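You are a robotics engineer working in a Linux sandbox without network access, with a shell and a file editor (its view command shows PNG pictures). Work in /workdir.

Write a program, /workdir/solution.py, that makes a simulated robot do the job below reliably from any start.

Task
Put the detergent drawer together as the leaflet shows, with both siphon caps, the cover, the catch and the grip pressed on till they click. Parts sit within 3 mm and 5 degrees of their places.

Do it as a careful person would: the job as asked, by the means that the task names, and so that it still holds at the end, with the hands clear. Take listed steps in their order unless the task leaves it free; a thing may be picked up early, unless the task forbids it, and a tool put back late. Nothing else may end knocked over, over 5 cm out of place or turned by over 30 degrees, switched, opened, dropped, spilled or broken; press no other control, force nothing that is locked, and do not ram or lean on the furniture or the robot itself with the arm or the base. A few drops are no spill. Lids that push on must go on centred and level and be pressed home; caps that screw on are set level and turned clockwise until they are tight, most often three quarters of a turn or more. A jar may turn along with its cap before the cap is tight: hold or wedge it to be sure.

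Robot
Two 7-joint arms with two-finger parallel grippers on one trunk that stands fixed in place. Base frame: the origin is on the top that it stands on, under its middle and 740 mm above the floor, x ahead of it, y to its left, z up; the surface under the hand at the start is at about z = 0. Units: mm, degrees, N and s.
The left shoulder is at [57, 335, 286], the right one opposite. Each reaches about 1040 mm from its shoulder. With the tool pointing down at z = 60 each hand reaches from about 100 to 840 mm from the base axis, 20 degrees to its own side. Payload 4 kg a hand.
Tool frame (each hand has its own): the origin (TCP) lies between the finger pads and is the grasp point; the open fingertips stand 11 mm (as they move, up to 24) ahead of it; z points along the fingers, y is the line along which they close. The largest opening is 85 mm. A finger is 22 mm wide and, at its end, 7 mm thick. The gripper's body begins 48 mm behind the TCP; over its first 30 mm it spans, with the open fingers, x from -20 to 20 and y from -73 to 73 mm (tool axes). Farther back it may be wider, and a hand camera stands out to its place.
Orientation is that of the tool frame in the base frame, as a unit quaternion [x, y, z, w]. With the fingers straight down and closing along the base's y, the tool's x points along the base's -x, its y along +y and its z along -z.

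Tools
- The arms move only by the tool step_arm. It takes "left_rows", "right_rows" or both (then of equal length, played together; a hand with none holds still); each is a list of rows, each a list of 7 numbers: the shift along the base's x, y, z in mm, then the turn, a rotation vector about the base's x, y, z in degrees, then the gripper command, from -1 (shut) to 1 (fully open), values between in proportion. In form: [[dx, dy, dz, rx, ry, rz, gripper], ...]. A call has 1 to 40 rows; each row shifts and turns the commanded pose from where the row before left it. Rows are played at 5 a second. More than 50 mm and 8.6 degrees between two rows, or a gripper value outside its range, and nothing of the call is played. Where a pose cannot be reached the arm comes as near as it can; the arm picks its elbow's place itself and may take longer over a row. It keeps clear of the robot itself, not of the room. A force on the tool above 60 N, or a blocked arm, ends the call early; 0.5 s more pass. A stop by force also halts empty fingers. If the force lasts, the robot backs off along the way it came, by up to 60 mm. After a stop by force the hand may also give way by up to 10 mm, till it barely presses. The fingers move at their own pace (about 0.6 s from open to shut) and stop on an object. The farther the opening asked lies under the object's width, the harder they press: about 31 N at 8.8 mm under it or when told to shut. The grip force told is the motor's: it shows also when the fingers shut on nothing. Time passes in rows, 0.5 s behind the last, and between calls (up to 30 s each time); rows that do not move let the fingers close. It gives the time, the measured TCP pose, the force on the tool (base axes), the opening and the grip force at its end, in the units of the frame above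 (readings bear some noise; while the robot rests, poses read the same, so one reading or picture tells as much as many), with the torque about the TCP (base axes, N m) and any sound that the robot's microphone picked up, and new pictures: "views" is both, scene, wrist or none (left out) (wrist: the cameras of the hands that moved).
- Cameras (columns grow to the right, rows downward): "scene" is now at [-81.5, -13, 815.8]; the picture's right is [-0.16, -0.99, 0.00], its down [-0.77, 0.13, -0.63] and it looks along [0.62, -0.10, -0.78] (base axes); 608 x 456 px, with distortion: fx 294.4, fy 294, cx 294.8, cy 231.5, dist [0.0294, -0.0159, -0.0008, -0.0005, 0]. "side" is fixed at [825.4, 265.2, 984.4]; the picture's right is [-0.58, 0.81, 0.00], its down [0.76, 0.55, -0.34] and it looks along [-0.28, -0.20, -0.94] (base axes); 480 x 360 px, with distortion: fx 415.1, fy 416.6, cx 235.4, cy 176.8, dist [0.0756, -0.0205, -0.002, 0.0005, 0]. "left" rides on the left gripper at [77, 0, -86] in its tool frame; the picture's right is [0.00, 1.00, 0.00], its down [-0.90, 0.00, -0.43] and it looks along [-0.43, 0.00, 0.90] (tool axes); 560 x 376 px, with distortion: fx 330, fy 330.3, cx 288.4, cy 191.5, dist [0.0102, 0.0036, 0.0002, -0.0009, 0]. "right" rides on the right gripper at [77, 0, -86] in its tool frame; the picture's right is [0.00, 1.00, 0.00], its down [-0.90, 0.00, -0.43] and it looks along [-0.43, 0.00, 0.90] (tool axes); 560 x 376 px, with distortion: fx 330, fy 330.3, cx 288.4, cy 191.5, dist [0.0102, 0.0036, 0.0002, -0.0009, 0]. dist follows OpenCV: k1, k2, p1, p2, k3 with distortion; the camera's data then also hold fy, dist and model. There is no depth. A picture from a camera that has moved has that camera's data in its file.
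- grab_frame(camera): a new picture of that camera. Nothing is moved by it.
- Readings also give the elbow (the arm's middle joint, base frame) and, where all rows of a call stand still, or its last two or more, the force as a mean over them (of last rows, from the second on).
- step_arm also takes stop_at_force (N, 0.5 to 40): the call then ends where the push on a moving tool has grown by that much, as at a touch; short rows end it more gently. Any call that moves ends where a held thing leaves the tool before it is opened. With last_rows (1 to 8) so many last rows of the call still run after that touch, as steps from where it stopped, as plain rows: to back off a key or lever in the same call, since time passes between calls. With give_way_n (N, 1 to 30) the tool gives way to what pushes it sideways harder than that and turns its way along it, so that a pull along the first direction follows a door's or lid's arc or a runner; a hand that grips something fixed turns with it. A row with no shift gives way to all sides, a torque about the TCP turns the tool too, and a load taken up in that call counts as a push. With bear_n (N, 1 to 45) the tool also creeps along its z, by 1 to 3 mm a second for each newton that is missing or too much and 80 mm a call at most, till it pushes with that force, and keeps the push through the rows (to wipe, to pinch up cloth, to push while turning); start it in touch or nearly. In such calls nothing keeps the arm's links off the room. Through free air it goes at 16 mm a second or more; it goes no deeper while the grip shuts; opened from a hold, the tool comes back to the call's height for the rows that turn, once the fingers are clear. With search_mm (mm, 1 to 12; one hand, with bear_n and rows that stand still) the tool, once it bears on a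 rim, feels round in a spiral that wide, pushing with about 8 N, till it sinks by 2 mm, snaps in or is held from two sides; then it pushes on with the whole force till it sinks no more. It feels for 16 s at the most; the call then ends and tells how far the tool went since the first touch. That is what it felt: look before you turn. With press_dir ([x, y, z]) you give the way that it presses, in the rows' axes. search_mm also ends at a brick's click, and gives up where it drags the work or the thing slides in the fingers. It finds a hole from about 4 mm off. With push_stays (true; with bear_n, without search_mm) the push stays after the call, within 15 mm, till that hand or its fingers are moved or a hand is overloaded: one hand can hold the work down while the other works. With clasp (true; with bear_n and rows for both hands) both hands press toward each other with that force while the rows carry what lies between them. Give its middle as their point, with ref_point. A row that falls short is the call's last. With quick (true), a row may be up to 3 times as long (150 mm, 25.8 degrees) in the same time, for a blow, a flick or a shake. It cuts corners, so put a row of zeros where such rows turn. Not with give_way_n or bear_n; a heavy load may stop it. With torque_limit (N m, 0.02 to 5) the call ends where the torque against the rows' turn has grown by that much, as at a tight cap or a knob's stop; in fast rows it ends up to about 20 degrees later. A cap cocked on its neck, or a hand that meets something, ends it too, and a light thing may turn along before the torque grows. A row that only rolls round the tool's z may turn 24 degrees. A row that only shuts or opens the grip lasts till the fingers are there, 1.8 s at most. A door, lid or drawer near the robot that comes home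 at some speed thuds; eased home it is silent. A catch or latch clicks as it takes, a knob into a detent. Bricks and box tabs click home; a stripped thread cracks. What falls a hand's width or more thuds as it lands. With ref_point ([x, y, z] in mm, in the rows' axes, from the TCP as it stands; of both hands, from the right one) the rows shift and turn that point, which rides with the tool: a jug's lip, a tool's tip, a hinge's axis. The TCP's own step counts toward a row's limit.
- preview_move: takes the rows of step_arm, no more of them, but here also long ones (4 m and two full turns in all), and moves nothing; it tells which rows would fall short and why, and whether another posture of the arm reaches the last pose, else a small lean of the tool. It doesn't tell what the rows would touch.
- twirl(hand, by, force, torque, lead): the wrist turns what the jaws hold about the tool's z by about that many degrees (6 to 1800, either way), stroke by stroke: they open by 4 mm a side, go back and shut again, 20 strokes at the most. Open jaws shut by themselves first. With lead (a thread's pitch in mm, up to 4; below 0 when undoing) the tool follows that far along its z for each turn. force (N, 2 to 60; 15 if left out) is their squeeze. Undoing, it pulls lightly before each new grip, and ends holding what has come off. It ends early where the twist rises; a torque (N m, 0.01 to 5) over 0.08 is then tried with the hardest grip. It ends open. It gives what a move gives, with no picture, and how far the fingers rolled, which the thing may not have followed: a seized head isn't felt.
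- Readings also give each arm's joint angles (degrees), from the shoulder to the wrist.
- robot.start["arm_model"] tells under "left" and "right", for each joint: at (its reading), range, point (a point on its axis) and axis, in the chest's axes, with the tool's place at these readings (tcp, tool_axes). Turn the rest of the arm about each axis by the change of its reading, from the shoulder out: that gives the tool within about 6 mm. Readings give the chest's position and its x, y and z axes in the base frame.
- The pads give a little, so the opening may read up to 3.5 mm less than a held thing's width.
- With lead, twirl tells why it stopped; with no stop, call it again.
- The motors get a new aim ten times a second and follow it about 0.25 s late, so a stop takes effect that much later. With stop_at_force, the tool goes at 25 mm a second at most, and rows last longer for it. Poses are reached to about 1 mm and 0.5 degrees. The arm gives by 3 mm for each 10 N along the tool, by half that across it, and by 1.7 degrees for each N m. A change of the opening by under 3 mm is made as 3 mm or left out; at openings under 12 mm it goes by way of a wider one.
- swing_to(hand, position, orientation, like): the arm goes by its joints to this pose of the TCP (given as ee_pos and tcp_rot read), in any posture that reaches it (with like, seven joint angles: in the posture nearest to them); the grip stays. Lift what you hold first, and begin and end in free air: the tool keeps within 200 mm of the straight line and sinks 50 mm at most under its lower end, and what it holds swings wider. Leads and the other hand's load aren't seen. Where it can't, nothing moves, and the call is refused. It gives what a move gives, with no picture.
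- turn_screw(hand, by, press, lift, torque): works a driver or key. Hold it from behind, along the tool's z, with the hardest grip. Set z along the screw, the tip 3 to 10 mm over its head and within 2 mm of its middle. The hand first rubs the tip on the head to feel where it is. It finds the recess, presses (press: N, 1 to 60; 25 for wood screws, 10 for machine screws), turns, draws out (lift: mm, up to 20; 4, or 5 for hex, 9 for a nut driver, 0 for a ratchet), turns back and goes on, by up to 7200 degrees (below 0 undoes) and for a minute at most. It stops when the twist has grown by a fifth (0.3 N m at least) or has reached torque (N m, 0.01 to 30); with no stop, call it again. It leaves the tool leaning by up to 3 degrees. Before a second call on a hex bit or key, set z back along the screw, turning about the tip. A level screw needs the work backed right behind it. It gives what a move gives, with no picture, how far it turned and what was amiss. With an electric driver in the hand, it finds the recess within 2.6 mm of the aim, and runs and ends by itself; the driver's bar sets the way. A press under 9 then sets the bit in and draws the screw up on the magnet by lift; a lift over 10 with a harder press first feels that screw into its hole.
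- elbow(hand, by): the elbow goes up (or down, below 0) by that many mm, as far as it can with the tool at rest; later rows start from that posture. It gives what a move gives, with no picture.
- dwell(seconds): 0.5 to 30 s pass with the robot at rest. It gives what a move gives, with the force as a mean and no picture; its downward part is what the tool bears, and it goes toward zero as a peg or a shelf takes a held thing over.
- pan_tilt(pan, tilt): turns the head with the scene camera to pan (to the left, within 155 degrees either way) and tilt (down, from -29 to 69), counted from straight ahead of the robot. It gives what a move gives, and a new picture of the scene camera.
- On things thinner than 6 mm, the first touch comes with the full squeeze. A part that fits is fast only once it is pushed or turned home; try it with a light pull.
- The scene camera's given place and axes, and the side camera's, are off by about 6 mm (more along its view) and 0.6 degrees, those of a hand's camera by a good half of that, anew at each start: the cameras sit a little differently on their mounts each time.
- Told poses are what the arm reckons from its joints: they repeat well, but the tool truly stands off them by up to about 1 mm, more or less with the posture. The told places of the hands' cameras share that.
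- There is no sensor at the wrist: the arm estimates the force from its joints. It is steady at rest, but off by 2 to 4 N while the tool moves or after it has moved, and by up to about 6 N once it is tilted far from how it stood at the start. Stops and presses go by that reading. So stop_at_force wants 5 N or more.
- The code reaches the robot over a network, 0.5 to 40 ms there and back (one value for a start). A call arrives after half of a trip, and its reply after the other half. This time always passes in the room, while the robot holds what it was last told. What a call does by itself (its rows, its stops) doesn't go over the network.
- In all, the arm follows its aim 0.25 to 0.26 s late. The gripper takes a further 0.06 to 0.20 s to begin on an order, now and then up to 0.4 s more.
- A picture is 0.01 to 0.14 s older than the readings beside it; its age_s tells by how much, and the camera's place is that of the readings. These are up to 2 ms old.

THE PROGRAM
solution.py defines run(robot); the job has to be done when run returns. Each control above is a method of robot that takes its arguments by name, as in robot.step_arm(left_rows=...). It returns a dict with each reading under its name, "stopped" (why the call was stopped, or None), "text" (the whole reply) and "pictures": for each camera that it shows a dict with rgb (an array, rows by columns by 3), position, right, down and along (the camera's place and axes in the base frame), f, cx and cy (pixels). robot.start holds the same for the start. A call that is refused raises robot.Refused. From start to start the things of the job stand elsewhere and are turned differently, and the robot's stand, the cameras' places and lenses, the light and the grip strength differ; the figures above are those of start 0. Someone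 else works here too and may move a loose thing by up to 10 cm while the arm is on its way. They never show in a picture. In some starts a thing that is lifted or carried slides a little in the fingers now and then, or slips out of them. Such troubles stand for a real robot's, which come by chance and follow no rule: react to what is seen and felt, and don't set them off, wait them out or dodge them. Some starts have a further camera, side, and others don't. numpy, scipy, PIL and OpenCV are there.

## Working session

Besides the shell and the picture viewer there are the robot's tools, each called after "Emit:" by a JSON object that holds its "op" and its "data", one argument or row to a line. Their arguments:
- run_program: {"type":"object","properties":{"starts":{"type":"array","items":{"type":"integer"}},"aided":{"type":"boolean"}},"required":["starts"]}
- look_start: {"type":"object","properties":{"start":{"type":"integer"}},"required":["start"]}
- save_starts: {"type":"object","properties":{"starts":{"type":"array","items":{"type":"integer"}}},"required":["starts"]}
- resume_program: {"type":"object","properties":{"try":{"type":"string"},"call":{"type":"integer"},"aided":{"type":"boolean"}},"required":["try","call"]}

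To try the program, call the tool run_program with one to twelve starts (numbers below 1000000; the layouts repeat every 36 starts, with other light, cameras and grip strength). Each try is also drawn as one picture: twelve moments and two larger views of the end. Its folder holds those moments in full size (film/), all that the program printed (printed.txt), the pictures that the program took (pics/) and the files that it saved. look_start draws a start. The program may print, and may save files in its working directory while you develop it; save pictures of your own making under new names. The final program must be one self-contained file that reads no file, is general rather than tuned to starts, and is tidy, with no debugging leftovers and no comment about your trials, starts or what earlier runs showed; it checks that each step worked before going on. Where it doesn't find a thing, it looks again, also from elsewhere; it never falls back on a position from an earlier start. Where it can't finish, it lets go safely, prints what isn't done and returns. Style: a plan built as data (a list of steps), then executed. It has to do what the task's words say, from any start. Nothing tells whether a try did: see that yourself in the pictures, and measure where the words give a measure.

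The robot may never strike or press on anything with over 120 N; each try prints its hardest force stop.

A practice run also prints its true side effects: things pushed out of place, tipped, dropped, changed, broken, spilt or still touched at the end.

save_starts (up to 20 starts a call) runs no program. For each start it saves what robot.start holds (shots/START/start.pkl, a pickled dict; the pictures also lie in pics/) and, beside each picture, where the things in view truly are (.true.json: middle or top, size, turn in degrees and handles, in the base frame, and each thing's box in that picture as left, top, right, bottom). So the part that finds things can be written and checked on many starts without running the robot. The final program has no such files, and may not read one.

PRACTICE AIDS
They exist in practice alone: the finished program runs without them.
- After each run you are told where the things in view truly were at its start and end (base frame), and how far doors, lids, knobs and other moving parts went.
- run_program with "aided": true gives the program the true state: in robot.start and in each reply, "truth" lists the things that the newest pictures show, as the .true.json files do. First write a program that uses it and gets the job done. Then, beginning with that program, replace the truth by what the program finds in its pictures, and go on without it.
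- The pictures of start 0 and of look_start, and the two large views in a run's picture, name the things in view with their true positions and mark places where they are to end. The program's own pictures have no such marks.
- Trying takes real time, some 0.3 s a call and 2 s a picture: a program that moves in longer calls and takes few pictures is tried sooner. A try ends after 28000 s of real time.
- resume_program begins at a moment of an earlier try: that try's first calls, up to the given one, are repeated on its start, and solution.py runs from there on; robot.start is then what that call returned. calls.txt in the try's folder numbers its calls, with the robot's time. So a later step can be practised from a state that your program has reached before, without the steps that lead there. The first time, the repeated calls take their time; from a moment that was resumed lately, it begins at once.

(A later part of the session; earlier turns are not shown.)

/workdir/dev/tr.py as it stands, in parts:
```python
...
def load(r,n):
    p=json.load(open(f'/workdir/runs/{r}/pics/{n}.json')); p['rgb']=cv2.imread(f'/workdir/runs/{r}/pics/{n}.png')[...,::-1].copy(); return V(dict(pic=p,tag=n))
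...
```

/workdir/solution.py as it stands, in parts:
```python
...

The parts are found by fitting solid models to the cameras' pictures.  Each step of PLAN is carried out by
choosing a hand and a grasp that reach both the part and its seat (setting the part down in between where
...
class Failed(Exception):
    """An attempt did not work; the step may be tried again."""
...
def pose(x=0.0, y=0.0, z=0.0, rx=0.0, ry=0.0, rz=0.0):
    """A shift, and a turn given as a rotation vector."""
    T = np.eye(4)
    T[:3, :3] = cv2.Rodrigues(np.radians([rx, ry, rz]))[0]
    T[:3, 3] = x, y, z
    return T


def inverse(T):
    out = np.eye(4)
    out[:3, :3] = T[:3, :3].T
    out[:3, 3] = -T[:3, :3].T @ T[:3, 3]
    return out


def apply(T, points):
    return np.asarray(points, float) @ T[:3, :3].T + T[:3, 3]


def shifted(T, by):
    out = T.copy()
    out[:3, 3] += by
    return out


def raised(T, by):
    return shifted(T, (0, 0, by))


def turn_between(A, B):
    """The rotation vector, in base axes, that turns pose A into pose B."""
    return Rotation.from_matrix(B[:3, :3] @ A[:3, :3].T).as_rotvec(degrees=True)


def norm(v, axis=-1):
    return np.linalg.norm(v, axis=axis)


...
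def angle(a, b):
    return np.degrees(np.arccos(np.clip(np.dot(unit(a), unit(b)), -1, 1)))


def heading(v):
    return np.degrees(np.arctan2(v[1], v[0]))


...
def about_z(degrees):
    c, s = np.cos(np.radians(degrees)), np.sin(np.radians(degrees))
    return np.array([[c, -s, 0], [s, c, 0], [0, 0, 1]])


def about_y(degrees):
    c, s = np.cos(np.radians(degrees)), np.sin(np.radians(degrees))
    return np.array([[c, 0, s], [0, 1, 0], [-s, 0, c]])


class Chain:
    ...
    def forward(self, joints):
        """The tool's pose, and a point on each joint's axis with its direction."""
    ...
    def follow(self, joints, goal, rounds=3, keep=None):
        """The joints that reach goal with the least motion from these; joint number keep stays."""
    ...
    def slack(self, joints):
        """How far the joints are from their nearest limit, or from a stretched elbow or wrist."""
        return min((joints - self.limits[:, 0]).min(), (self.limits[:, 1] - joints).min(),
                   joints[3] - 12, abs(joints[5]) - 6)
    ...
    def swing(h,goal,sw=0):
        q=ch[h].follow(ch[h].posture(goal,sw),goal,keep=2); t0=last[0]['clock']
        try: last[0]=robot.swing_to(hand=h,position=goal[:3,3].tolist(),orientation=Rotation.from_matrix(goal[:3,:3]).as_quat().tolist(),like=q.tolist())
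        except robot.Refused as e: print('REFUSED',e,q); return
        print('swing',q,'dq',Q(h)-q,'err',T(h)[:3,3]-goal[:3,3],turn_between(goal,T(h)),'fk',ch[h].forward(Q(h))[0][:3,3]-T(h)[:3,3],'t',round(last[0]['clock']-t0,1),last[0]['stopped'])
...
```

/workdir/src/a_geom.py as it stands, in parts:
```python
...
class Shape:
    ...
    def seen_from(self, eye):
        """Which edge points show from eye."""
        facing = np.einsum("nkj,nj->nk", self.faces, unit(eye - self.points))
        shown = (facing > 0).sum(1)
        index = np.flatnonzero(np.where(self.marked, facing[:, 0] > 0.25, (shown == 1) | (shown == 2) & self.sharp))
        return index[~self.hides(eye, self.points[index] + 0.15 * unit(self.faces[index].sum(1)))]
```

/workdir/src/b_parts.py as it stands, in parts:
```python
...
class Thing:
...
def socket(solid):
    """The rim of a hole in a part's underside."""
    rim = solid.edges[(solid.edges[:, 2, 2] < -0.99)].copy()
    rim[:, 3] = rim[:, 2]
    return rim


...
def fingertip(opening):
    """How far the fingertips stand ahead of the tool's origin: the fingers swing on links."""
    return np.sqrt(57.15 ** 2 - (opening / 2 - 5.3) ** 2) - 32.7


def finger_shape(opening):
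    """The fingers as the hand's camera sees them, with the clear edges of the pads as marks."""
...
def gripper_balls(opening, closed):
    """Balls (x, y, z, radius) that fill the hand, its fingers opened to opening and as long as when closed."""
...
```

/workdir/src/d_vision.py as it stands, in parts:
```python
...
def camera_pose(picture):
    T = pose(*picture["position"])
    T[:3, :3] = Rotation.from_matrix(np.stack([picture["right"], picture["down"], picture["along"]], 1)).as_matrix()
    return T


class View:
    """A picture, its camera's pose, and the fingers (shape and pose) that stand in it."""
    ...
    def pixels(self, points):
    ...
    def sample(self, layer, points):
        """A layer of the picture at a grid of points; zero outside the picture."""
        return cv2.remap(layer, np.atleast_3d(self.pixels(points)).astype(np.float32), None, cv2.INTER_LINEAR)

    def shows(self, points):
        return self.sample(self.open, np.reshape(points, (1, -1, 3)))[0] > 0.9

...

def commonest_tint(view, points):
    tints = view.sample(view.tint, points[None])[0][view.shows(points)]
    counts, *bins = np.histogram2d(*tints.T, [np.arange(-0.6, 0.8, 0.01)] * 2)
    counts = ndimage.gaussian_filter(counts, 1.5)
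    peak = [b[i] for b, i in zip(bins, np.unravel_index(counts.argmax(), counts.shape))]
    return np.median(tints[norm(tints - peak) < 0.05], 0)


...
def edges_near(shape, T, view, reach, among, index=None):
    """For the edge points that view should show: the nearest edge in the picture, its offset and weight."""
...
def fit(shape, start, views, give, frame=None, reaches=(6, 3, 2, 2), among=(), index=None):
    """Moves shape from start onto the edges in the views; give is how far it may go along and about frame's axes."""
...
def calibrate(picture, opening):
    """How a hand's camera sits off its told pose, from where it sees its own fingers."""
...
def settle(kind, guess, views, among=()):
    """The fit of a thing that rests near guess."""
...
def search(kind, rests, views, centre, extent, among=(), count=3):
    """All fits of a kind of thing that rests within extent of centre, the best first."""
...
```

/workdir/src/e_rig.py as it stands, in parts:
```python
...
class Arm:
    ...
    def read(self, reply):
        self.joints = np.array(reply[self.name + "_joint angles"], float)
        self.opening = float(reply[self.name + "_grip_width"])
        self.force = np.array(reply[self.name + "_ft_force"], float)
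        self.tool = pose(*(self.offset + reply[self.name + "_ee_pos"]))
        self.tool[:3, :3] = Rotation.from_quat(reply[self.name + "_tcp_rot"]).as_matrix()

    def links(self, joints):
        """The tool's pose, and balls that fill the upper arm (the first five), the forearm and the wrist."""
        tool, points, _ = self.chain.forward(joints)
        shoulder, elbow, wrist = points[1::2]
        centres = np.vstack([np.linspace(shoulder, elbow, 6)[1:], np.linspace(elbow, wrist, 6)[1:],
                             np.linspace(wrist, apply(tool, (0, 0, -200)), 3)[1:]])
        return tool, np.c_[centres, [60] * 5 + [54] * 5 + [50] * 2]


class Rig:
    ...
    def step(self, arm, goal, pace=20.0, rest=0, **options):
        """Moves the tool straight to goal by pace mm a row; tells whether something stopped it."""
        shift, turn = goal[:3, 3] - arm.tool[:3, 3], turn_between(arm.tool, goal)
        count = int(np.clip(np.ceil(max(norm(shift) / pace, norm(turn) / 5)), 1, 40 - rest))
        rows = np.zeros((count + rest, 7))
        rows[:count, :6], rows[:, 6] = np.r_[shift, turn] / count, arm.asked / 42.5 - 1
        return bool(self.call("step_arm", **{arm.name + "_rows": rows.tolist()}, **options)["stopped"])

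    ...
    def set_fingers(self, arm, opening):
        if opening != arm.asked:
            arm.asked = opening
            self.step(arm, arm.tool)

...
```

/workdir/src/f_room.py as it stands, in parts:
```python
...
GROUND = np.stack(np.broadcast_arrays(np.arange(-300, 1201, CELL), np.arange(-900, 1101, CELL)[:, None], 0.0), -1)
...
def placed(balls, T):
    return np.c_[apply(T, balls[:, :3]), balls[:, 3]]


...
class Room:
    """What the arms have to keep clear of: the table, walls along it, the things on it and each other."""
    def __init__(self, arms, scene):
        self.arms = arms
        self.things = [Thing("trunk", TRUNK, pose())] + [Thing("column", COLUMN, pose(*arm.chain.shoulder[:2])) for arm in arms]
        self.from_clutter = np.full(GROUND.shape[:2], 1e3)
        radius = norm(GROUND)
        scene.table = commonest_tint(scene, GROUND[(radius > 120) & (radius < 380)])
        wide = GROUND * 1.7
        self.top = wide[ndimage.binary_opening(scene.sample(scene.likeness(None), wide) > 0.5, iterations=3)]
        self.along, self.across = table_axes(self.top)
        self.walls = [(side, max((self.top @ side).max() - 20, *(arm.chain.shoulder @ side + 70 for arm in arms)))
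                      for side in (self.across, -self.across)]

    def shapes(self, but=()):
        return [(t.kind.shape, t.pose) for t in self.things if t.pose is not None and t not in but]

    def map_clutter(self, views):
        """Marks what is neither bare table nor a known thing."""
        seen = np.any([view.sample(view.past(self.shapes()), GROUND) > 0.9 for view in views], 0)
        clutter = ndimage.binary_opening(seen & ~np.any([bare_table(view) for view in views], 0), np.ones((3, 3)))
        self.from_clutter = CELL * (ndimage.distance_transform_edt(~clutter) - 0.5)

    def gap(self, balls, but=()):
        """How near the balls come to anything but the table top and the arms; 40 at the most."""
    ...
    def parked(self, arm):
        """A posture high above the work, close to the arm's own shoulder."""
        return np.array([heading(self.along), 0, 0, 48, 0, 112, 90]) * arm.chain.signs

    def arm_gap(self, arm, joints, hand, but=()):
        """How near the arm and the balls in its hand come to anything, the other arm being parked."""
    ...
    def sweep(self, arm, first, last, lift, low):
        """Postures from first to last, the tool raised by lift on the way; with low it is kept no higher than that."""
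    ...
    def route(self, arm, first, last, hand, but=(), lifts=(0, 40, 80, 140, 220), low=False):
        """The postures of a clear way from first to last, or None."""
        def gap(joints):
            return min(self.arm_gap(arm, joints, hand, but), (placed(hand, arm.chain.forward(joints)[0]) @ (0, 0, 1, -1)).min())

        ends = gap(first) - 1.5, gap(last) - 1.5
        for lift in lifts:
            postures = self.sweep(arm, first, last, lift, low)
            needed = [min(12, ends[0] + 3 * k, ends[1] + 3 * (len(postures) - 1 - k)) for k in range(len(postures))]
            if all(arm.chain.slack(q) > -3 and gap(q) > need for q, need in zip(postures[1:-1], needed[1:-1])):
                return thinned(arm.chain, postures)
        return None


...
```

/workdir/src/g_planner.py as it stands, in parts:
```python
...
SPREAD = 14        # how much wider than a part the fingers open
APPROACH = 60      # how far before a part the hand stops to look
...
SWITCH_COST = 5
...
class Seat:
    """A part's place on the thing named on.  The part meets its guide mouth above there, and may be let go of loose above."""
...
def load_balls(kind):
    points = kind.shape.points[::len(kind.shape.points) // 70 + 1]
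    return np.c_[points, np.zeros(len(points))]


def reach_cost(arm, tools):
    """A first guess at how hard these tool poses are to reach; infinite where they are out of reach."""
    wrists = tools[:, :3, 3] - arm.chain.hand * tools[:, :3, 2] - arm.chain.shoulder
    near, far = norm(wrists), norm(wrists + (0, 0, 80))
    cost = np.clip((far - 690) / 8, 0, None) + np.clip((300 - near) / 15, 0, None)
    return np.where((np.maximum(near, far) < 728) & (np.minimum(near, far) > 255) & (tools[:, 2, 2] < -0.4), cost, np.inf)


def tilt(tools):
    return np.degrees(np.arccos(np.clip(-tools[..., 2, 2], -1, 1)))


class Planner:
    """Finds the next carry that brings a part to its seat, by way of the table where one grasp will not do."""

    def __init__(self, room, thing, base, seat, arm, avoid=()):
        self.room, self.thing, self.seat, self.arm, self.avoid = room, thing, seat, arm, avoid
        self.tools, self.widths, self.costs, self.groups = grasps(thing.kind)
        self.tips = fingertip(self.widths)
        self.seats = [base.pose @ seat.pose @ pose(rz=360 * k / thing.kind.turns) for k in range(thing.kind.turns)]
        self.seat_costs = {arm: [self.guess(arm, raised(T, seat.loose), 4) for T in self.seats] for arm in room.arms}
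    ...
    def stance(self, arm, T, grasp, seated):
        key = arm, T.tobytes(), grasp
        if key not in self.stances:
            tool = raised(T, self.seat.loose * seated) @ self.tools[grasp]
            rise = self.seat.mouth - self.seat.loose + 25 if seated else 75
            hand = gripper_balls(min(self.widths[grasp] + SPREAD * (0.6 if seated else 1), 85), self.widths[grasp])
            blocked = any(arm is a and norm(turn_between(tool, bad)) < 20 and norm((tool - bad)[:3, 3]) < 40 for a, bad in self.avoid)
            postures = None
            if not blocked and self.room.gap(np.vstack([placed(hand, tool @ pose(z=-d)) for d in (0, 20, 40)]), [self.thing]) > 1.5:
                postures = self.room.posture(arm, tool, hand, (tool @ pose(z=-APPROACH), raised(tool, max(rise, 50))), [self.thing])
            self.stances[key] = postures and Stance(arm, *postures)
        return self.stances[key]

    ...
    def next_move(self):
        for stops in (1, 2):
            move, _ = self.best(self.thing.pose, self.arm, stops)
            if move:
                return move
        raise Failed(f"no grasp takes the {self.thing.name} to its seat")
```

```bash
cd /workdir; python - <<'E'
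s=open('src/d_vision.py').read()
s=s.replace('''def commonest_tint(view, points):
    tints = view.sample(view.tint, points[None])[0][view.shows(points)]
''','''def commonest_tint(view, points, expected=None):
    tints = view.sample(view.tint, points[None])[0][view.shows(points)]
    if expected is not None:
        tints = np.vstack([tints[norm(tints - expected) < 0.17], expected])
''')
s+='''

def hollow(kind, T, view):
    """How clearly view shows the socket in the underside of a part at T, from 0 to 1; None if it cannot."""
    shape = kind.shape
    index = shape.seen_from(apply(inverse(T), view.eye))
    index = index[shape.marked[index]]
    if angle(view.eye - T[:3, 3], -T[:3, 2]) > 62 or view.shows(apply(T, shape.points[index])).mean() < 0.8:
        return None
    edges = edges_near(shape, T, view, 3, (), index)
    return float(np.mean(edges["strong"] * edges["clear"] * (abs(edges["offset"]) < 2.5)))
'''
open('src/d_vision.py','w').write(s)
s=open('src/f_room.py').read()
s=s.replace('''        wide = GROUND * 1.7
''','''        self.tint, wide = scene.table, GROUND * 1.7
''')
open('src/f_room.py','w').write(s)
E
cat > src/h_job.py <<'E'


# ---------------------------------------------------------------- skills

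GOOD = 0.6     # the share of a thing's edges that has to show


class Moved(Failed):
    """A thing is not where the plan had it."""


def direction(azimuth, tilt):
    """Downward, tilted toward an azimuth."""
    return about_z(azimuth) @ about_y(-tilt) @ (0, 0, -1)


def levelled(kind, T):
    """T turned about the thing's middle into the rest that it is nearest to, if it is near one."""
    for rest in kind.rests:
        for up in (rest[2, :3], rest[2, :3] * (-1, 1, 1)):
            if angle(T[2, :3], up) < 3:
                middle = pose(*apply(T, kind.shape.middle))
                return middle @ pose(0, 0, 0, *np.degrees(np.cross(T[:3, :3] @ up, (0, 0, 1)))) @ inverse(middle) @ T
    return T


def flipped(kind, T):
    return T @ pose(*kind.shape.middle) @ pose(rx=180) @ pose(*-kind.shape.middle)


class Job:
    """The things that the robot can do; each raises Failed if it did not work."""

    def __init__(self, robot):
        self.rig = Rig(robot)
        self.room = Room(self.rig.arms, View(robot.start["pictures"]["scene"]))
        self.arm = self.rig.arms[0]
        self.things, self.seats, self.avoid = {}, {}, []
        for arm in self.rig.arms:
            self.view(arm, robot.start["pictures"][arm.name])

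    # ------------------------------------------------------------ getting about

    def hand(self, arm):
        balls = gripper_balls(max(arm.opening, arm.asked), min(arm.opening, arm.asked))
        return np.vstack([balls, placed(load_balls(arm.load.kind), arm.held)]) if arm.load else balls

    def travel(self, arm, joints):
        """Takes the arm to a posture by a clear way."""
        way = functools.partial(self.room.route, arm, hand=self.hand(arm), but=[arm.load], low=bool(arm.load))
        postures = way(arm.joints, joints)
        for height in (150, 300) * (postures is None):
            stops = [arm.chain.follow(q, raised(arm.chain.forward(q)[0], height), 6, keep=2) for q in (arm.joints, joints)]
            for middle in (stops, [self.room.parked(arm)], [stops[0], self.room.parked(arm), stops[1]]):
                if postures is None and all(arm.chain.slack(q) > 0 for q in middle):
                    legs = [way(a, b) for a, b in itertools.pairwise([arm.joints, *middle, joints])]
                    postures = sum(legs, []) if all(legs) else None
        if postures is None:
            raise Failed(f"the {arm.name} arm finds no clear way")
        for posture in postures:
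            self.rig.swing(arm, posture)

    def park(self, arm):
        if abs(arm.joints - self.room.parked(arm)).max() > 10:
            self.travel(arm, self.room.parked(arm))

    def go(self, arm, joints, opening=None):
        """Parks the other arm and takes this one to a posture, where it opens to opening."""
        if arm is not self.arm:
            self.park(self.arm)
            self.arm = arm
        if opening is not None and opening < arm.asked:
            self.rig.set_fingers(arm, opening)
        try:
            self.travel(arm, joints)
        except Failed:
            self.avoid.append((arm, arm.chain.forward(joints)[0]))
            raise
        if opening is not None:
            self.rig.set_fingers(arm, opening)

    # ------------------------------------------------------------ looking

    def view(self, arm, picture=None):
        picture = picture or self.rig.picture(arm)
        if arm.mounting is None:
            arm.mounting, _ = calibrate(picture, arm.opening)
            note("calibrated", arm.name, _, (NOMINAL_CAMERA @ arm.mounting)[:3, 3])  #DBG
        view = View(picture, arm.mounting, (finger_shape(arm.opening), camera_pose(picture) @ inverse(NOMINAL_CAMERA)))
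        if arm.table is None:
            arm.table = commonest_tint(view, self.room.top[::3], self.room.tint)
        view.table = arm.table
        record(view, arm)  #DBG
        return view

    def look_at(self, target, distances, directions, opening=60):
        """A view of target along the first of directions that a hand can take."""
        options = []
        for (k, along), distance, arm in itertools.product(enumerate(directions), distances, self.rig.arms):
            aim = Rotation.align_vectors([along], [(0, 0, 1)])[0].as_rotvec(degrees=True)
            for roll in range(0, 360, 30):
                tool = pose(*(target - distance * along), *aim) @ pose(rz=roll) @ inverse(NOMINAL_CAMERA)
                joints = arm.chain.posture(tool, 0)
                if joints is not None and tilt(tool) < 65:
                    effort = abs(joints - arm.joints).max() / 40 + 2 * SWITCH_COST * (arm is not self.arm) + tilt(tool) / 15
                    options.append((4 * k + 4 * distances.index(distance) + effort, arm, tool))
        hand = gripper_balls(opening, opening) + (0, 0, 0, 10)
        for _, arm, tool in sorted(options, key=lambda option: option[0]):
            postures = not shunned(self.avoid, arm, tool) and self.room.posture(arm, tool, hand)
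            if postures:
                self.go(arm, postures[0], opening)
                return self.view(arm)
        raise Failed("no hand can take the view that is needed")

    def look_down(self, target, distance):
        outward = heading(target)
        return self.look_at(target, [distance, 1.25 * distance], [direction(outward + a, t) for a, t in
                                                                  ((0, 0), (0, 15), (180, 15), (0, 30), (180, 30), (0, 45))], 85)

    def scan(self, offset=0):
        """Views of the whole table within reach."""
        targets = [(190, 150), (190, -130), (470, -130), (750, -130), (750, 150), (470, 150)]
        return [self.look_down((u + offset) * self.room.along + (w + offset / 2) * self.room.across, 480 - abs(offset)) for u, w in targets]

    def detect(self, thing, views, centre, extent, rests):
        """The best fit of a thing in views, among the others whose places are known; or None."""
        others = [t for t in self.room.things if t is not thing and t.pose is not None]
        fits = []
        if thing.kind in (COMB, FLAP):
            slots = [self.things["stand"].pose @ pose(x, 0, 5) for x in (-25, 25)]
            fits += [settle(thing.kind, T, views, self.room.shapes([thing])) for T in slots]
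            rests = [rest for rest in rests if rest[2, 2] < 0.9]
        fits += search(thing.kind, rests, views, centre, extent, self.room.shapes([thing]))
        fits = [f for f in fits if f.support > GOOD and not any(
            t.kind.shape.distance(apply(inverse(t.pose) @ f.pose, thing.kind.shape.middle[None]))[0] < 2 for t in others)]
        note("detect", thing.name, [(round(f.support, 2), int(f.score), apply(f.pose, thing.kind.shape.middle).round()) for f in fits][:6])  #DBG
        return max(fits, key=lambda f: f.score, default=None)

    def survey(self, wanted):
        """Parks the arms, then finds each of the wanted things (name, kind, how it lies) and what else is in the way."""
        for arm in self.rig.arms:
            self.rig.swing(arm, self.room.parked(arm))
        for name, kind, _ in wanted:
            self.things[name] = Thing(name, kind)
        self.room.things += self.things.values()
        views = []
        for offset in (0, 90, -90):
            views += self.scan(offset)
            for name, kind, rest in wanted:
                thing = self.things[name]
                if thing.pose is None and (kind not in (COMB, FLAP) or self.things["stand"].pose is not None):
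                    centre = 480 * self.room.along
                    found = self.detect(thing, views, centre, 560, kind.rests if offset else [kind.rests[rest]])
                    thing.pose = found and levelled(kind, found.pose)
            missing = [name for name, thing in self.things.items() if thing.pose is None]
            if not missing:
                break
        else:
            raise Failed("not found: " + ", ".join(missing))
        self.room.walls = [max(self.room.walls, key=lambda wall: wall[0] @ self.things["leaflet"].middle)]
        self.room.map_clutter(views)
        overlay(views, self.room.shapes(), self.room)  #DBG

    def relocate(self, thing, views=()):
        """Finds a thing that is no longer where it was: nearby, from other sides, then anywhere."""
        centre = thing.middle * (1, 1, 0)
        tries = [(lambda: list(views), 130), (lambda: [self.look_down(centre, 300)], 200), (self.scan, 600), (lambda: self.scan(90), 600)]
        for take, extent in tries:
            views = take()
            found = views and self.detect(thing, views, centre, extent, thing.kind.rests)
            if found:
                self.put(thing, levelled(thing.kind, found.pose))
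                overlay(views, [(thing.kind.shape, thing.pose)])  #DBG
                return
        raise Failed(f"the {thing.name} is nowhere to be seen")

    def put(self, thing, T):
        """Notes where a thing is, and with it what has been fitted to it."""
        thing.pose = T
        for part, seat in self.seats.items():
            if seat.on == thing.name:
                self.put(part, T @ seat.pose)

    def find_open_end(self, thing):
        """Looks at the ends of a part that lies on its side to tell which has the socket."""
        for _ in range(2):
            axis = heading(thing.pose[:3, 2])
            view = self.look_at(thing.middle, [150, 190], [direction(axis + a + b, t) for t, b in ((45, 0), (36, 0), (45, 25), (45, -25))
                                                           for a in (0, 180)])
            found = settle(thing.kind, thing.pose, [view], self.room.shapes([thing]))
            if found.support > GOOD:
                thing.pose = levelled(thing.kind, found.pose)
                for T in (thing.pose, flipped(thing.kind, thing.pose)):
                    hole = hollow(thing.kind, T, view)
                    if hole is not None:
                        thing.pose = T if hole > 0.35 else flipped(thing.kind, T)
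                        note("hole", hole, found.support)  #DBG
                        overlay([view], [(thing.kind.shape, thing.pose)])  #DBG
                        return
            else:
                self.relocate(thing, [view])
        raise Failed(f"the open end of the {thing.name} was not seen")

    def measure_load(self, arm, view):
        """Finds how the part sits in the fingers."""
        kind, frame = arm.load.kind, arm.tool @ pose(z=fingertip(arm.opening) - 8)
        best = None
        for x, z, lean in [(0, 0, 0), *itertools.product((0, -4, 4), (0, 4, 8, -4), (0, -10, 10))]:
            start = frame @ pose(x, 0, z, ry=lean) @ inverse(frame) @ arm.tool @ arm.held
            found = fit(kind.shape, start, [view], (2, 0.3, 2, 0.4, 2, 0.4), frame, (8, 4, 2, 2))
            best = found if best is None or found.score > best.score else best
            if best.support > 0.8:
                break
        change = inverse(arm.tool @ arm.held) @ best.pose  #DBG
        note("in hand", round(best.support, 2), int(best.length), (inverse(arm.tool) @ best.pose - arm.held)[:3, 3], turn_between(np.eye(4), change))  #DBG
        if best.support > 0.5:
            arm.held = inverse(arm.tool) @ best.pose
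        arm.load.pose = arm.tool @ arm.held

    def measure(self, thing, view):
        """Corrects the pose of a thing that others are fitted to."""
        among = self.room.shapes([thing])
        found = fit(thing.kind.shape, thing.pose, [view], (4, 4, 1.5, 0.4, 0.4, 3), reaches=(8, 4, 2, 2), among=among)
        if found.support < 0.75:
            found = max(found, settle(thing.kind, thing.pose, [view], among), key=lambda f: f.score)
        note("measure", thing.name, round(found.support, 2), int(found.length), (found.pose - thing.pose)[:3, 3], turn_between(thing.pose, found.pose))  #DBG
        if found.support < GOOD:
            raise Moved(f"the {thing.name} is not where it was")
        self.put(thing, found.pose)

    # ------------------------------------------------------------ handling

    def take(self, thing, move):
        arm = move.take.arm
        self.go(arm, move.take.back, min(move.width + SPREAD, 85))
        view = self.view(arm)
        found = settle(thing.kind, thing.pose, [view], self.room.shapes([thing]))
        note("take", thing.name, round(found.support, 2), int(found.length), (found.pose - thing.pose)[:3, 3], turn_between(thing.pose, found.pose))  #DBG
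        overlay([view], [(thing.kind.shape, found.pose)])  #DBG
        if found.support < GOOD:
            self.relocate(thing, [view])
            raise Moved(f"the {thing.name} has moved")
        thing.pose = levelled(thing.kind, found.pose)
        goal = thing.pose @ move.grasp
        self.rig.step(arm, goal @ pose(z=-30))
        stopped = self.rig.step(arm, goal @ pose(z=-8), 5, stop_at_force=10) or self.rig.step(arm, goal, 2, stop_at_force=10)
        if stopped and norm((arm.tool - goal)[:3, 3]) > 2.5:
            raise Failed(f"the fingers met something beside the {thing.name}")
        self.rig.set_fingers(arm, 0)
        note("gripped", arm.opening, move.width, (inverse(goal) @ arm.tool)[:3, 3], arm.force)  #DBG
        if not max(move.width - 4, 1) < arm.opening < move.width + 2.5:
            raise Failed(f"the fingers did not close on the {thing.name}")
        arm.load, arm.held_width = thing, arm.opening
        arm.held = shifted(inverse(move.grasp), (inverse(arm.tool) @ goal)[:3, 3] * (1, 0, 1))
        self.rig.step(arm, raised(arm.tool, 20), 5, stop_at_force=20)
        self.rig.step(arm, raised(goal, 75))

    def let_go(self, arm, spread):
        thing, arm.load = arm.load, None
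        if thing:
            thing.pose = arm.tool @ arm.held
        self.rig.set_fingers(arm, min(arm.opening + spread, 85))
        self.rig.step(arm, arm.tool @ pose(z=-APPROACH), 10)

    def set_down(self, arm, target):
        view = self.view(arm)
        self.measure_load(arm, view)
        overlay([view], [(arm.load.kind.shape, arm.load.pose)])  #DBG
        goal = target @ inverse(arm.held)
        self.rig.step(arm, raised(goal, 25))
        self.rig.step(arm, raised(goal, 7), 6)
        self.rig.step(arm, raised(goal, -5), 1, stop_at_force=5)
        note("set down", (arm.tool - goal)[:3, 3], arm.force)  #DBG
        thing = arm.load
        self.let_go(arm, SPREAD)
        thing.pose = target

    def insert(self, arm, seat, target):
        thing, base = arm.load, self.things[seat.on]
        place = inverse(base.pose) @ target
        for above in (10, 4, 4):
            view = self.view(arm)
            self.measure_load(arm, view)
            self.measure(base, view)
            overlay([view], [(thing.kind.shape, thing.pose), (base.kind.shape, base.pose)])  #DBG
            goal = base.pose @ place @ inverse(arm.held)
            off = norm((inverse(base.pose @ place) @ thing.pose)[:2, 3])
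            note("off", off)  #DBG
            self.rig.step(arm, shifted(goal, (seat.mouth + above) * base.pose[:3, 2]), 8)
            if off < 1.5 and above < 10:
                break
        for force in (8, 20):
            self.rig.step(arm, shifted(goal, -4 * base.pose[:3, 2]), 1.5, stop_at_force=force)
            note("pushed", force, (arm.tool - goal)[:3, 3], arm.force, self.rig.clicks)  #DBG
        view = self.view(arm)  #DBG
        self.measure_load(arm, view)  #DBG
        self.measure(base, view)  #DBG
        note("rel", (inverse(base.pose @ place) @ thing.pose)[:3, 3])  #DBG
        self.let_go(arm, 0.6 * SPREAD)
        self.seats[thing] = seat
        thing.pose = base.pose @ seat.pose

    def press(self, thing):
        """Presses on the middle of a part's top with the closed fingertips."""
        top = apply(thing.pose, (0, 0, thing.kind.shape.high[2]))
        options = []
        for arm, yaw, lean in itertools.product(self.rig.arms, range(0, 360, 15), (0, 10, -10, 20, -20, 30, -30)):
            tool = pose(*top, rz=yaw) @ pose(ry=180 + lean) @ pose(-7 * np.sign(lean), 0, -fingertip(0))
            cost = reach_cost(arm, tool[None])[0] + (lean / 5) ** 2 + norm(turn_between(arm.tool, tool)) / 30 + 20 * (arm is not self.arm)
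            options += [(cost, arm, tool)] * bool(cost < np.inf)
        for _, arm, tool in sorted(options, key=lambda option: option[0]):
            postures = self.room.posture(arm, tool, gripper_balls(0, 0), [raised(tool, 40)], [thing])
            if postures and not shunned(self.avoid, arm, raised(tool, 40)):
                self.go(arm, postures[1], 0)
                self.rig.step(arm, raised(tool, 22))
                for force in (6, 20, 36):
                    self.rig.step(arm, raised(tool, -16), 1.5, stop_at_force=force)
                    note("pressed", force, (arm.tool - tool)[:3, 3], arm.force, self.rig.clicks)  #DBG
                self.rig.step(arm, raised(tool, 45))
                return
        raise Failed(f"no hand can press on the {thing.name}")

    def mount(self, name, seat):
        """Brings a part to its seat and presses it home."""
        thing = self.things[name]
        if thing.kind is CAP:
            self.find_open_end(thing)
        while thing not in self.seats:
            move = Planner(self.room, thing, self.things[seat.on], seat, self.arm, self.avoid).next_move()
            arm = move.take.arm
            note("MOVE", name, arm.name, round(tilt(thing.pose @ move.grasp)), round(tilt(move.target @ move.grasp)), move.width, move.seated, move.target[:3, 3])  #DBG
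            self.take(thing, move)
            self.go(arm, move.leave.up)
            if move.seated:
                self.insert(arm, seat, move.target)
            else:
                self.set_down(arm, move.target)
        if seat.click:
            self.press(thing)
        view = self.view(self.arm)  #DBG
        self.measure(self.things[seat.on], view)  #DBG
        found = fit(thing.kind.shape, thing.pose, [view], (2, 2, 4, 2, 2, 2), reaches=(8, 4, 2, 2), among=self.room.shapes([thing]))  #DBG
        note("check", found.support, (inverse(thing.pose) @ found.pose)[:3, 3], turn_between(thing.pose, found.pose))  #DBG
        overlay([view], [(thing.kind.shape, found.pose)])  #DBG

    def clear_hands(self):
        for arm in self.rig.arms:
            self.park(arm)
E
cat > src/i_plan.py <<'E'


# ---------------------------------------------------------------- the plan

# What stands on the table, and in which of its rests; each is looked for among the ones before it.
THINGS = [("leaflet", LEAFLET, 0), ("body", BODY, 0), ("stand", STAND, 0), ("liquid flap", FLAP, 0), ("powder comb", COMB, 0),
          ("softener cover", COVER, 0), ("front panel", PANEL, 0), ("release catch", CATCH, 0), ("first siphon cap", CAP, 1),
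          ("second siphon cap", CAP, 1), ("grip", GRIP, 0)]

# The leaflet's steps, in its order.
PLAN = [
    (Job.survey, THINGS),
    (Job.mount, "powder comb", Seat("body", pose(-70, -31.5, 3), mouth=47, loose=6)),
    (Job.mount, "liquid flap", Seat("body", pose(45, -31.5, 3), mouth=47, loose=6)),
    (Job.mount, "first siphon cap", Seat("body", pose(-88, 31.5, 3), mouth=33, loose=16, click=True)),
    (Job.mount, "second siphon cap", Seat("body", pose(-32, 31.5, 3), mouth=33, loose=16, click=True)),
    (Job.mount, "softener cover", Seat("body", pose(-60, 31.5, 45.5), mouth=4.5, loose=1, click=True)),
    (Job.mount, "release catch", Seat("body", pose(60, 31.5, 40), mouth=12, loose=3, click=True)),
    (Job.mount, "front panel", Seat("body", pose(135.5, 0, 0), mouth=50, loose=1)),
    (Job.mount, "grip", Seat("front panel", pose(0, 0, 70), mouth=10, loose=3, click=True)),
    (Job.clear_hands,),
]


def run(robot):
    job = Job(robot)
    for skill, *arguments in PLAN:
        try:
            skill(job, *arguments)
        except Failed as failure:
            note("FAILED", failure)
            print(failure)
            if job.arm.load: job.let_go(job.arm, 10)
E
python - <<'E'
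s=open('/workdir/src/g_planner.py').read()
s=s.replace('''            blocked = any(arm is a and norm(turn_between(tool, bad)) < 20 and norm((tool - bad)[:3, 3]) < 40 for a, bad in self.avoid)
            postures = None
            if not blocked and self.room.gap(''','''            postures = None
            if not shunned(self.avoid, arm, tool) and self.room.gap(''')
s=s.replace('''class Planner:''','''def shunned(avoid, arm, tool):
    """Whether that arm has already failed to get to a pose like this."""
    return any(arm is a and norm(turn_between(tool, T)) < 20 and norm((tool - T)[:3, 3]) < 90 for a, T in avoid)


class Planner:''')
open('/workdir/src/g_planner.py','w').write(s)
E
cat > dev/dbg.py <<'E'


import pickle, time, traceback
np.set_printoptions(precision=2, suppress=True, linewidth=220)
_D = dict(calls=0, pics=0, clock=0, n=0, views=[])
def note(*a):
    with open('log.txt', 'a') as f:
        print(f"[{_D['calls']} {_D['clock']:.0f}s]", *[round(float(x), 2) if isinstance(x, (float, np.floating)) else x for x in a], file=f)
def trace(tool, reply):
    _D['calls'] += 1; _D['clock'] = reply['clock']
    extra = [l for l in reply['text'].split('\n') if 'sound' in l.lower() or 'click' in l.lower() or 'thud' in l.lower()]
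    st = reply['stopped']
    if extra or (st and 'touch' not in str(st) and 'grown' not in str(st)): note('  >>', tool, st, [e[:160] for e in extra])
def record(view, arm):
    view.number = _D['pics']; _D['pics'] += 1
    if view.number > 1: _D['calls'] += 1
    pickle.dump(dict(pic=view.lens, mounting=arm.mounting, table=arm.table, opening=arm.opening, arm=arm.name, tool=arm.tool, held=arm.held, load=arm.load and arm.load.name), open(f'v{view.number:03d}.pkl', 'wb'))
def overlay(views, items, room=None):
    for view in views:
        f = 2; im = cv2.resize(np.asarray(view.lens['rgb'])[..., ::-1], None, fx=f, fy=f, interpolation=cv2.INTER_CUBIC)
        for sh, T in items:
            idx = sh.seen_from(apply(inverse(T), view.eye))
            if len(idx):
                for u, v in ((view.pixels(apply(T, sh.points[idx])) + .5) * f - .5).clip(-100, 5000): cv2.circle(im, (int(u * 16), int(v * 16)), 14, (0, 255, 255), -1, cv2.LINE_AA, 4)
        cv2.putText(im, str(view.number), (10, 40), 0, 1.3, (0, 0, 255), 3)
        cv2.imwrite(f'o{view.number:03d}.jpg', im, [1, 88])
    note('  (view', *[v.number for v in views], ')')
    if room is not None: pickle.dump((room.from_clutter.astype('f2'), [(t.name, t.pose) for t in room.things], room.walls), open('room.pkl', 'wb'))
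_run = run
def run(robot):
    t = time.process_time()
    try: _run(robot)
    except Exception: note(traceback.format_exc()); raise
    finally: note('END cpu', time.process_time() - t, 'pics', _D['pics'])
E
cat > build.py <<'E'
import glob,sys,re
s=''.join(open(f).read() for f in sorted(glob.glob('/workdir/src/*.py')))
if 'final' in sys.argv: s=''.join(l for l in s.splitlines(True) if not l.rstrip().endswith('#DBG'))
else:
    s+=open('/workdir/dev/dbg.py').read()
    for f in sys.argv[1:]: s+=open(f).read()
open('/workdir/solution.py','w').write(s); compile(s,'solution','exec'); print(len(s.splitlines()),'lines')
E
cat > dev/om.py <<'E'
import sys,cv2,glob,numpy as np
r=glob.glob(f'/workdir/runs/{sys.argv[1]}_*')[0]; ns=[int(x) for x in sys.argv[2].split(',')]; cols=int(sys.argv[3]) if len(sys.argv)>3 else 3; W=int(sys.argv[4]) if len(sys.argv)>4 else 1680//cols
import pickle,os
ims=[]
for n in ns:
    if os.path.exists(f'{r}/o{n:03d}.jpg'): im=cv2.imread(f'{r}/o{n:03d}.jpg')
    else: im=cv2.resize(pickle.load(open(f'{r}/v{n:03d}.pkl','rb'))['pic']['rgb'][...,::-1],None,fx=2,fy=2); cv2.putText(im,str(n),(10,40),0,1.3,(0,0,255),3)
    ims.append(cv2.resize(im,(W,W*376//560),interpolation=cv2.INTER_AREA))
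while len(ims)%cols: ims.append(ims[0]*0)
cv2.imwrite('/workdir/pics/a.png',np.vstack([np.hstack(ims[i:i+cols]) for i in range(0,len(ims),cols)]))
E
python build.py
```

```text
1428 lines
```

Emit:
{"op": "run_program", "data": {
  "starts": [4]
}}

```text
start 4: the program crashed; ended at 18 s after 2 calls; force stops 0; side effects: none; picture: runs/008_start4/film.png
truly, at the start (base frame, mm): detergent drawer body middle [515.0, 134.0, 26.0], turned -98.0 degrees; liquid flap middle [656.0, 73.0, 38.0], turned -164.0 degrees; powder comb middle [704.0, 87.0, 38.0], turned -164.0 degrees; drawer front panel middle [329.0, 110.0, 40.0], turned -13.0 degrees; siphon cap middle [682.0, -92.0, 9.0], turned 161.0 degrees; siphon cap middle [385.0, -70.0, 9.0], turned 94.0 degrees; softener cover middle [553.0, -93.0, 13.0], turned 144.0 degrees; release catch middle [233.0, -69.0, 10.0], turned 118.0 degrees; drawer grip middle [199.0, -167.0, 8.0], turned -124.0 degrees; slotted drying stand middle [680.0, 80.0, 9.0], turned -164.0 degrees; detergent drawer leaflet middle [556.0, -326.0, 133.0], turned -170.0 degrees
truly, at the end (base frame, mm): detergent drawer body middle [515.0, 134.0, 26.0], turned -98.0 degrees; liquid flap middle [656.0, 73.0, 38.0], turned -164.0 degrees; powder comb middle [704.0, 87.0, 38.0], turned -164.0 degrees; drawer front panel middle [329.0, 110.0, 40.0], turned -13.0 degrees; siphon cap middle [682.0, -92.0, 9.0], turned 161.0 degrees; siphon cap middle [385.0, -70.0, 9.0], turned 94.0 degrees; softener cover middle [553.0, -93.0, 13.0], turned 144.0 degrees; release catch middle [233.0, -69.0, 10.0], turned 118.0 degrees; drawer grip middle [199.0, -167.0, 8.0], turned -124.0 degrees
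the left arm finds no clear way
Traceback (most recent call last):
  File "solution.py", line 1426, in run
    try: _run(robot)
         ~~~~^^^^^^^
  File "solution.py", line 1390, in run
    skill(job, *arguments)
    ~~~~~^^^^^^^^^^^^^^^^^
  File "solution.py", line 1342, in mount
    move = Planner(self.room, thing, self.things[seat.on], seat, self.arm, self.avoid).next_move()
           ~~~~~~~^^^^^^^^^^^^^^^^^^^^^^^^^^^^^^^^^^^^^^^^^^^^^^^^^^^^^^^^^^^^^^^^^^^^
  File "solution.py", line 930, in __init__
    self.seats = [base.pose @ seat.pose @ pose(rz=360 * k / thing.kind.turns) for k in range(thing.kind.turns)]
                  ~~~~~~~~~~^~~~~~~~~~~
ValueError: matmul: Input operand 0 does not have enough dimensions (has 0, gufunc core with signature (n?,k),(k,m?)->(n?,m?) requires 1)
```

```bash
cd /workdir; wc -l src/*; cat runs/008_start4/log.txt | head; cat > dev/t7.py <<'E'
exec(open('/workdir/dev/lib.py').read())
def note(*a): pass
def record(*a): pass
class R: pass
r=R(); r.start=start(4); job=Job(r); room=job.room
for a in job.rig.arms: a.joints=room.parked(a)
a=job.rig.arms[0]; h=job.hand(a); print(room.walls, room.arm_gap(a,a.joints,h))
def go(arm,j,o=None):
    print(arm.name,j,room.arm_gap(arm,j,h)); ps=room.sweep(arm,arm.joints,j,0,False); print([round(room.arm_gap(arm,q,h)) for q in ps],[round(arm.chain.slack(q)) for q in ps]); raise SystemExit
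job.go=go; job.scan()
E
python dev/t7.py
```

```text
  167 src/a_geom.py
  132 src/b_parts.py
   75 src/c_kin.py
  236 src/d_vision.py
   85 src/e_rig.py
  143 src/f_room.py
  175 src/g_planner.py
  348 src/h_job.py
   33 src/i_plan.py
 1394 total
[0 0s] calibrated left 0.96 [ 77.1    1.73 -94.6 ]
[0 0s] calibrated right 0.98 [ 79.71  -2.18 -90.3 ]
[2 18s] FAILED the left arm finds no clear way
[2 18s] Traceback (most recent call last):
  File "solution.py", line 1426, in run
    try: _run(robot)
         ~~~~^^^^^^^
  File "solution.py", line 1390, in run
    skill(job, *arguments)
    ~~~~~^^^^^^^^^^^^^^^^^
[(array([-0.01,  1.  ,  0.  ]), np.float64(399.6503867179174)), (array([ 0.01, -1.  , -0.  ]), np.float64(458.80054634452034))] 2.372839568876884
left [ -2.08  -2.42 -20.   102.7  -19.54  96.95 132.85] 4.695146476069965
[2, 5, 5, 5, 5, 5, 5, 5, 5, 5, 5, 5, 5, 5, 5, 5, 5, 5, 5, 5, 5, 5, 5, 5, 5] [5, 5, 6, 6, 7, 7, 7, 8, 8, 9, 9, 10, 10, 11, 12, 12, 13, 14, 15, 15, 16, 17, 18, 19, 20]
```

```bash
cd /workdir; python - <<'E'
s=open('src/f_room.py').read()
s=s.replace("[60] * 5 + [54] * 5 + [50] * 2","[50] * 12")
s=s.replace("0, 0, 48, 0, 112, 90])","0, 0, 52, 0, 102, 90])")
s=s.replace('''        for lift in lifts:
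            postures = self.sweep(arm, first, last, lift, low)
            needed = [min(12, ends[0]''','''        for margin, lift in itertools.product((15, 6), lifts):
            postures = self.sweep(arm, first, last, lift, low)
            needed = [min(margin, ends[0]''')
open('src/f_room.py','w').write(s)
s=open('src/e_rig.py').read()
s=s.replace("np.c_[centres, [60] * 5 + [54] * 5 + [50] * 2]","np.c_[centres, np.full(len(centres), 52.0)]")
open('src/e_rig.py','w').write(s)
s=open('src/i_plan.py').read()
s=s.replace("            if job.arm.load: job.let_go(job.arm, 10)\n","            if job.arm.load: job.let_go(job.arm, 10)\n            if skill is Job.survey: return\n")
open('src/i_plan.py','w').write(s)
E
python build.py
```

```text
1429 lines
```

Emit:
{"op": "run_program", "data": {
  "starts": [4]
}}

```text
start 4: the program ran to its end; ended at 116 s after 61 calls; force stops 0; side effects: none; picture: runs/009_start4/film.png
truly, at the start (base frame, mm): detergent drawer body middle [515.0, 134.0, 26.0], turned -98.0 degrees; liquid flap middle [656.0, 73.0, 38.0], turned -164.0 degrees; powder comb middle [704.0, 87.0, 38.0], turned -164.0 degrees; drawer front panel middle [329.0, 110.0, 40.0], turned -13.0 degrees; siphon cap middle [682.0, -92.0, 9.0], turned 161.0 degrees; siphon cap middle [385.0, -70.0, 9.0], turned 94.0 degrees; softener cover middle [553.0, -93.0, 13.0], turned 144.0 degrees; release catch middle [233.0, -69.0, 10.0], turned 118.0 degrees; drawer grip middle [199.0, -167.0, 8.0], turned -124.0 degrees; slotted drying stand middle [680.0, 80.0, 9.0], turned -164.0 degrees; detergent drawer leaflet middle [556.0, -326.0, 133.0], turned -170.0 degrees
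truly, at the end (base frame, mm): detergent drawer body middle [515.0, 134.0, 26.0], turned -98.0 degrees; liquid flap middle [656.0, 73.0, 38.0], turned -164.0 degrees; powder comb middle [704.0, 87.0, 38.0], turned -164.0 degrees; drawer front panel middle [329.0, 110.0, 40.0], turned -13.0 degrees; siphon cap middle [682.0, -92.0, 9.0], turned 161.0 degrees; siphon cap middle [385.0, -70.0, 9.0], turned 94.0 degrees; softener cover middle [553.0, -93.0, 13.0], turned 144.0 degrees; release catch middle [233.0, -69.0, 10.0], turned 118.0 degrees; drawer grip middle [199.0, -167.0, 8.0], turned -124.0 degrees; slotted drying stand middle [680.0, 80.0, 9.0], turned -164.0 degrees
not found: stand, liquid flap, powder comb
```

```bash
cd /workdir; cat runs/009*/log.txt | cut -c1-230
```

```text
[0 0s] calibrated left 0.96 [ 77.1    1.73 -94.6 ]
[0 0s] calibrated right 0.98 [ 79.71  -2.18 -90.3 ]
[22 42s] detect leaflet [(0.67, 188, array([ 534., -330.,  133.]))]
[22 42s] detect body [(0.7, 1344, array([513., 132.,  24.]))]
[22 42s] detect stand []
[22 42s] detect softener cover [(0.84, 680, array([552., -94.,  11.]))]
[22 42s] detect front panel [(0.79, 46, array([487., 406.,  40.])), (0.77, 45, array([428., 406.,  40.]))]
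[22 42s] detect release catch [(0.67, 57, array([232., -70.,   7.]))]
[22 42s] detect first siphon cap [(0.93, 168, array([384., -70.,   6.])), (0.93, 168, array([384., -70.,   6.])), (0.86, 164, array([384., -70.,   6.])), (0.86, 164, array([384., -70.,   6.])), (0.83, 108, array([682., -93.,   7.]
[22 42s] detect second siphon cap [(0.83, 108, array([682., -93.,   7.])), (0.83, 108, array([682., -93.,   7.])), (0.73, 105, array([682., -93.,   7.])), (0.73, 104, array([682., -93.,   7.])), (0.77, 100, array([682., -93.,   7.
[22 42s] detect grip [(0.69, 160, array([ 199., -167.,    6.])), (0.68, 151, array([ 197., -166.,    7.]))]
[40 80s] detect stand []
[61 116s] detect stand []
[61 116s] FAILED not found: stand, liquid flap, powder comb
[61 116s] END cpu 26.72 pics 20
```

```bash
cd /workdir; python dev/om.py 009 2,3,4,5,6,7
```

```text
(no output)
```

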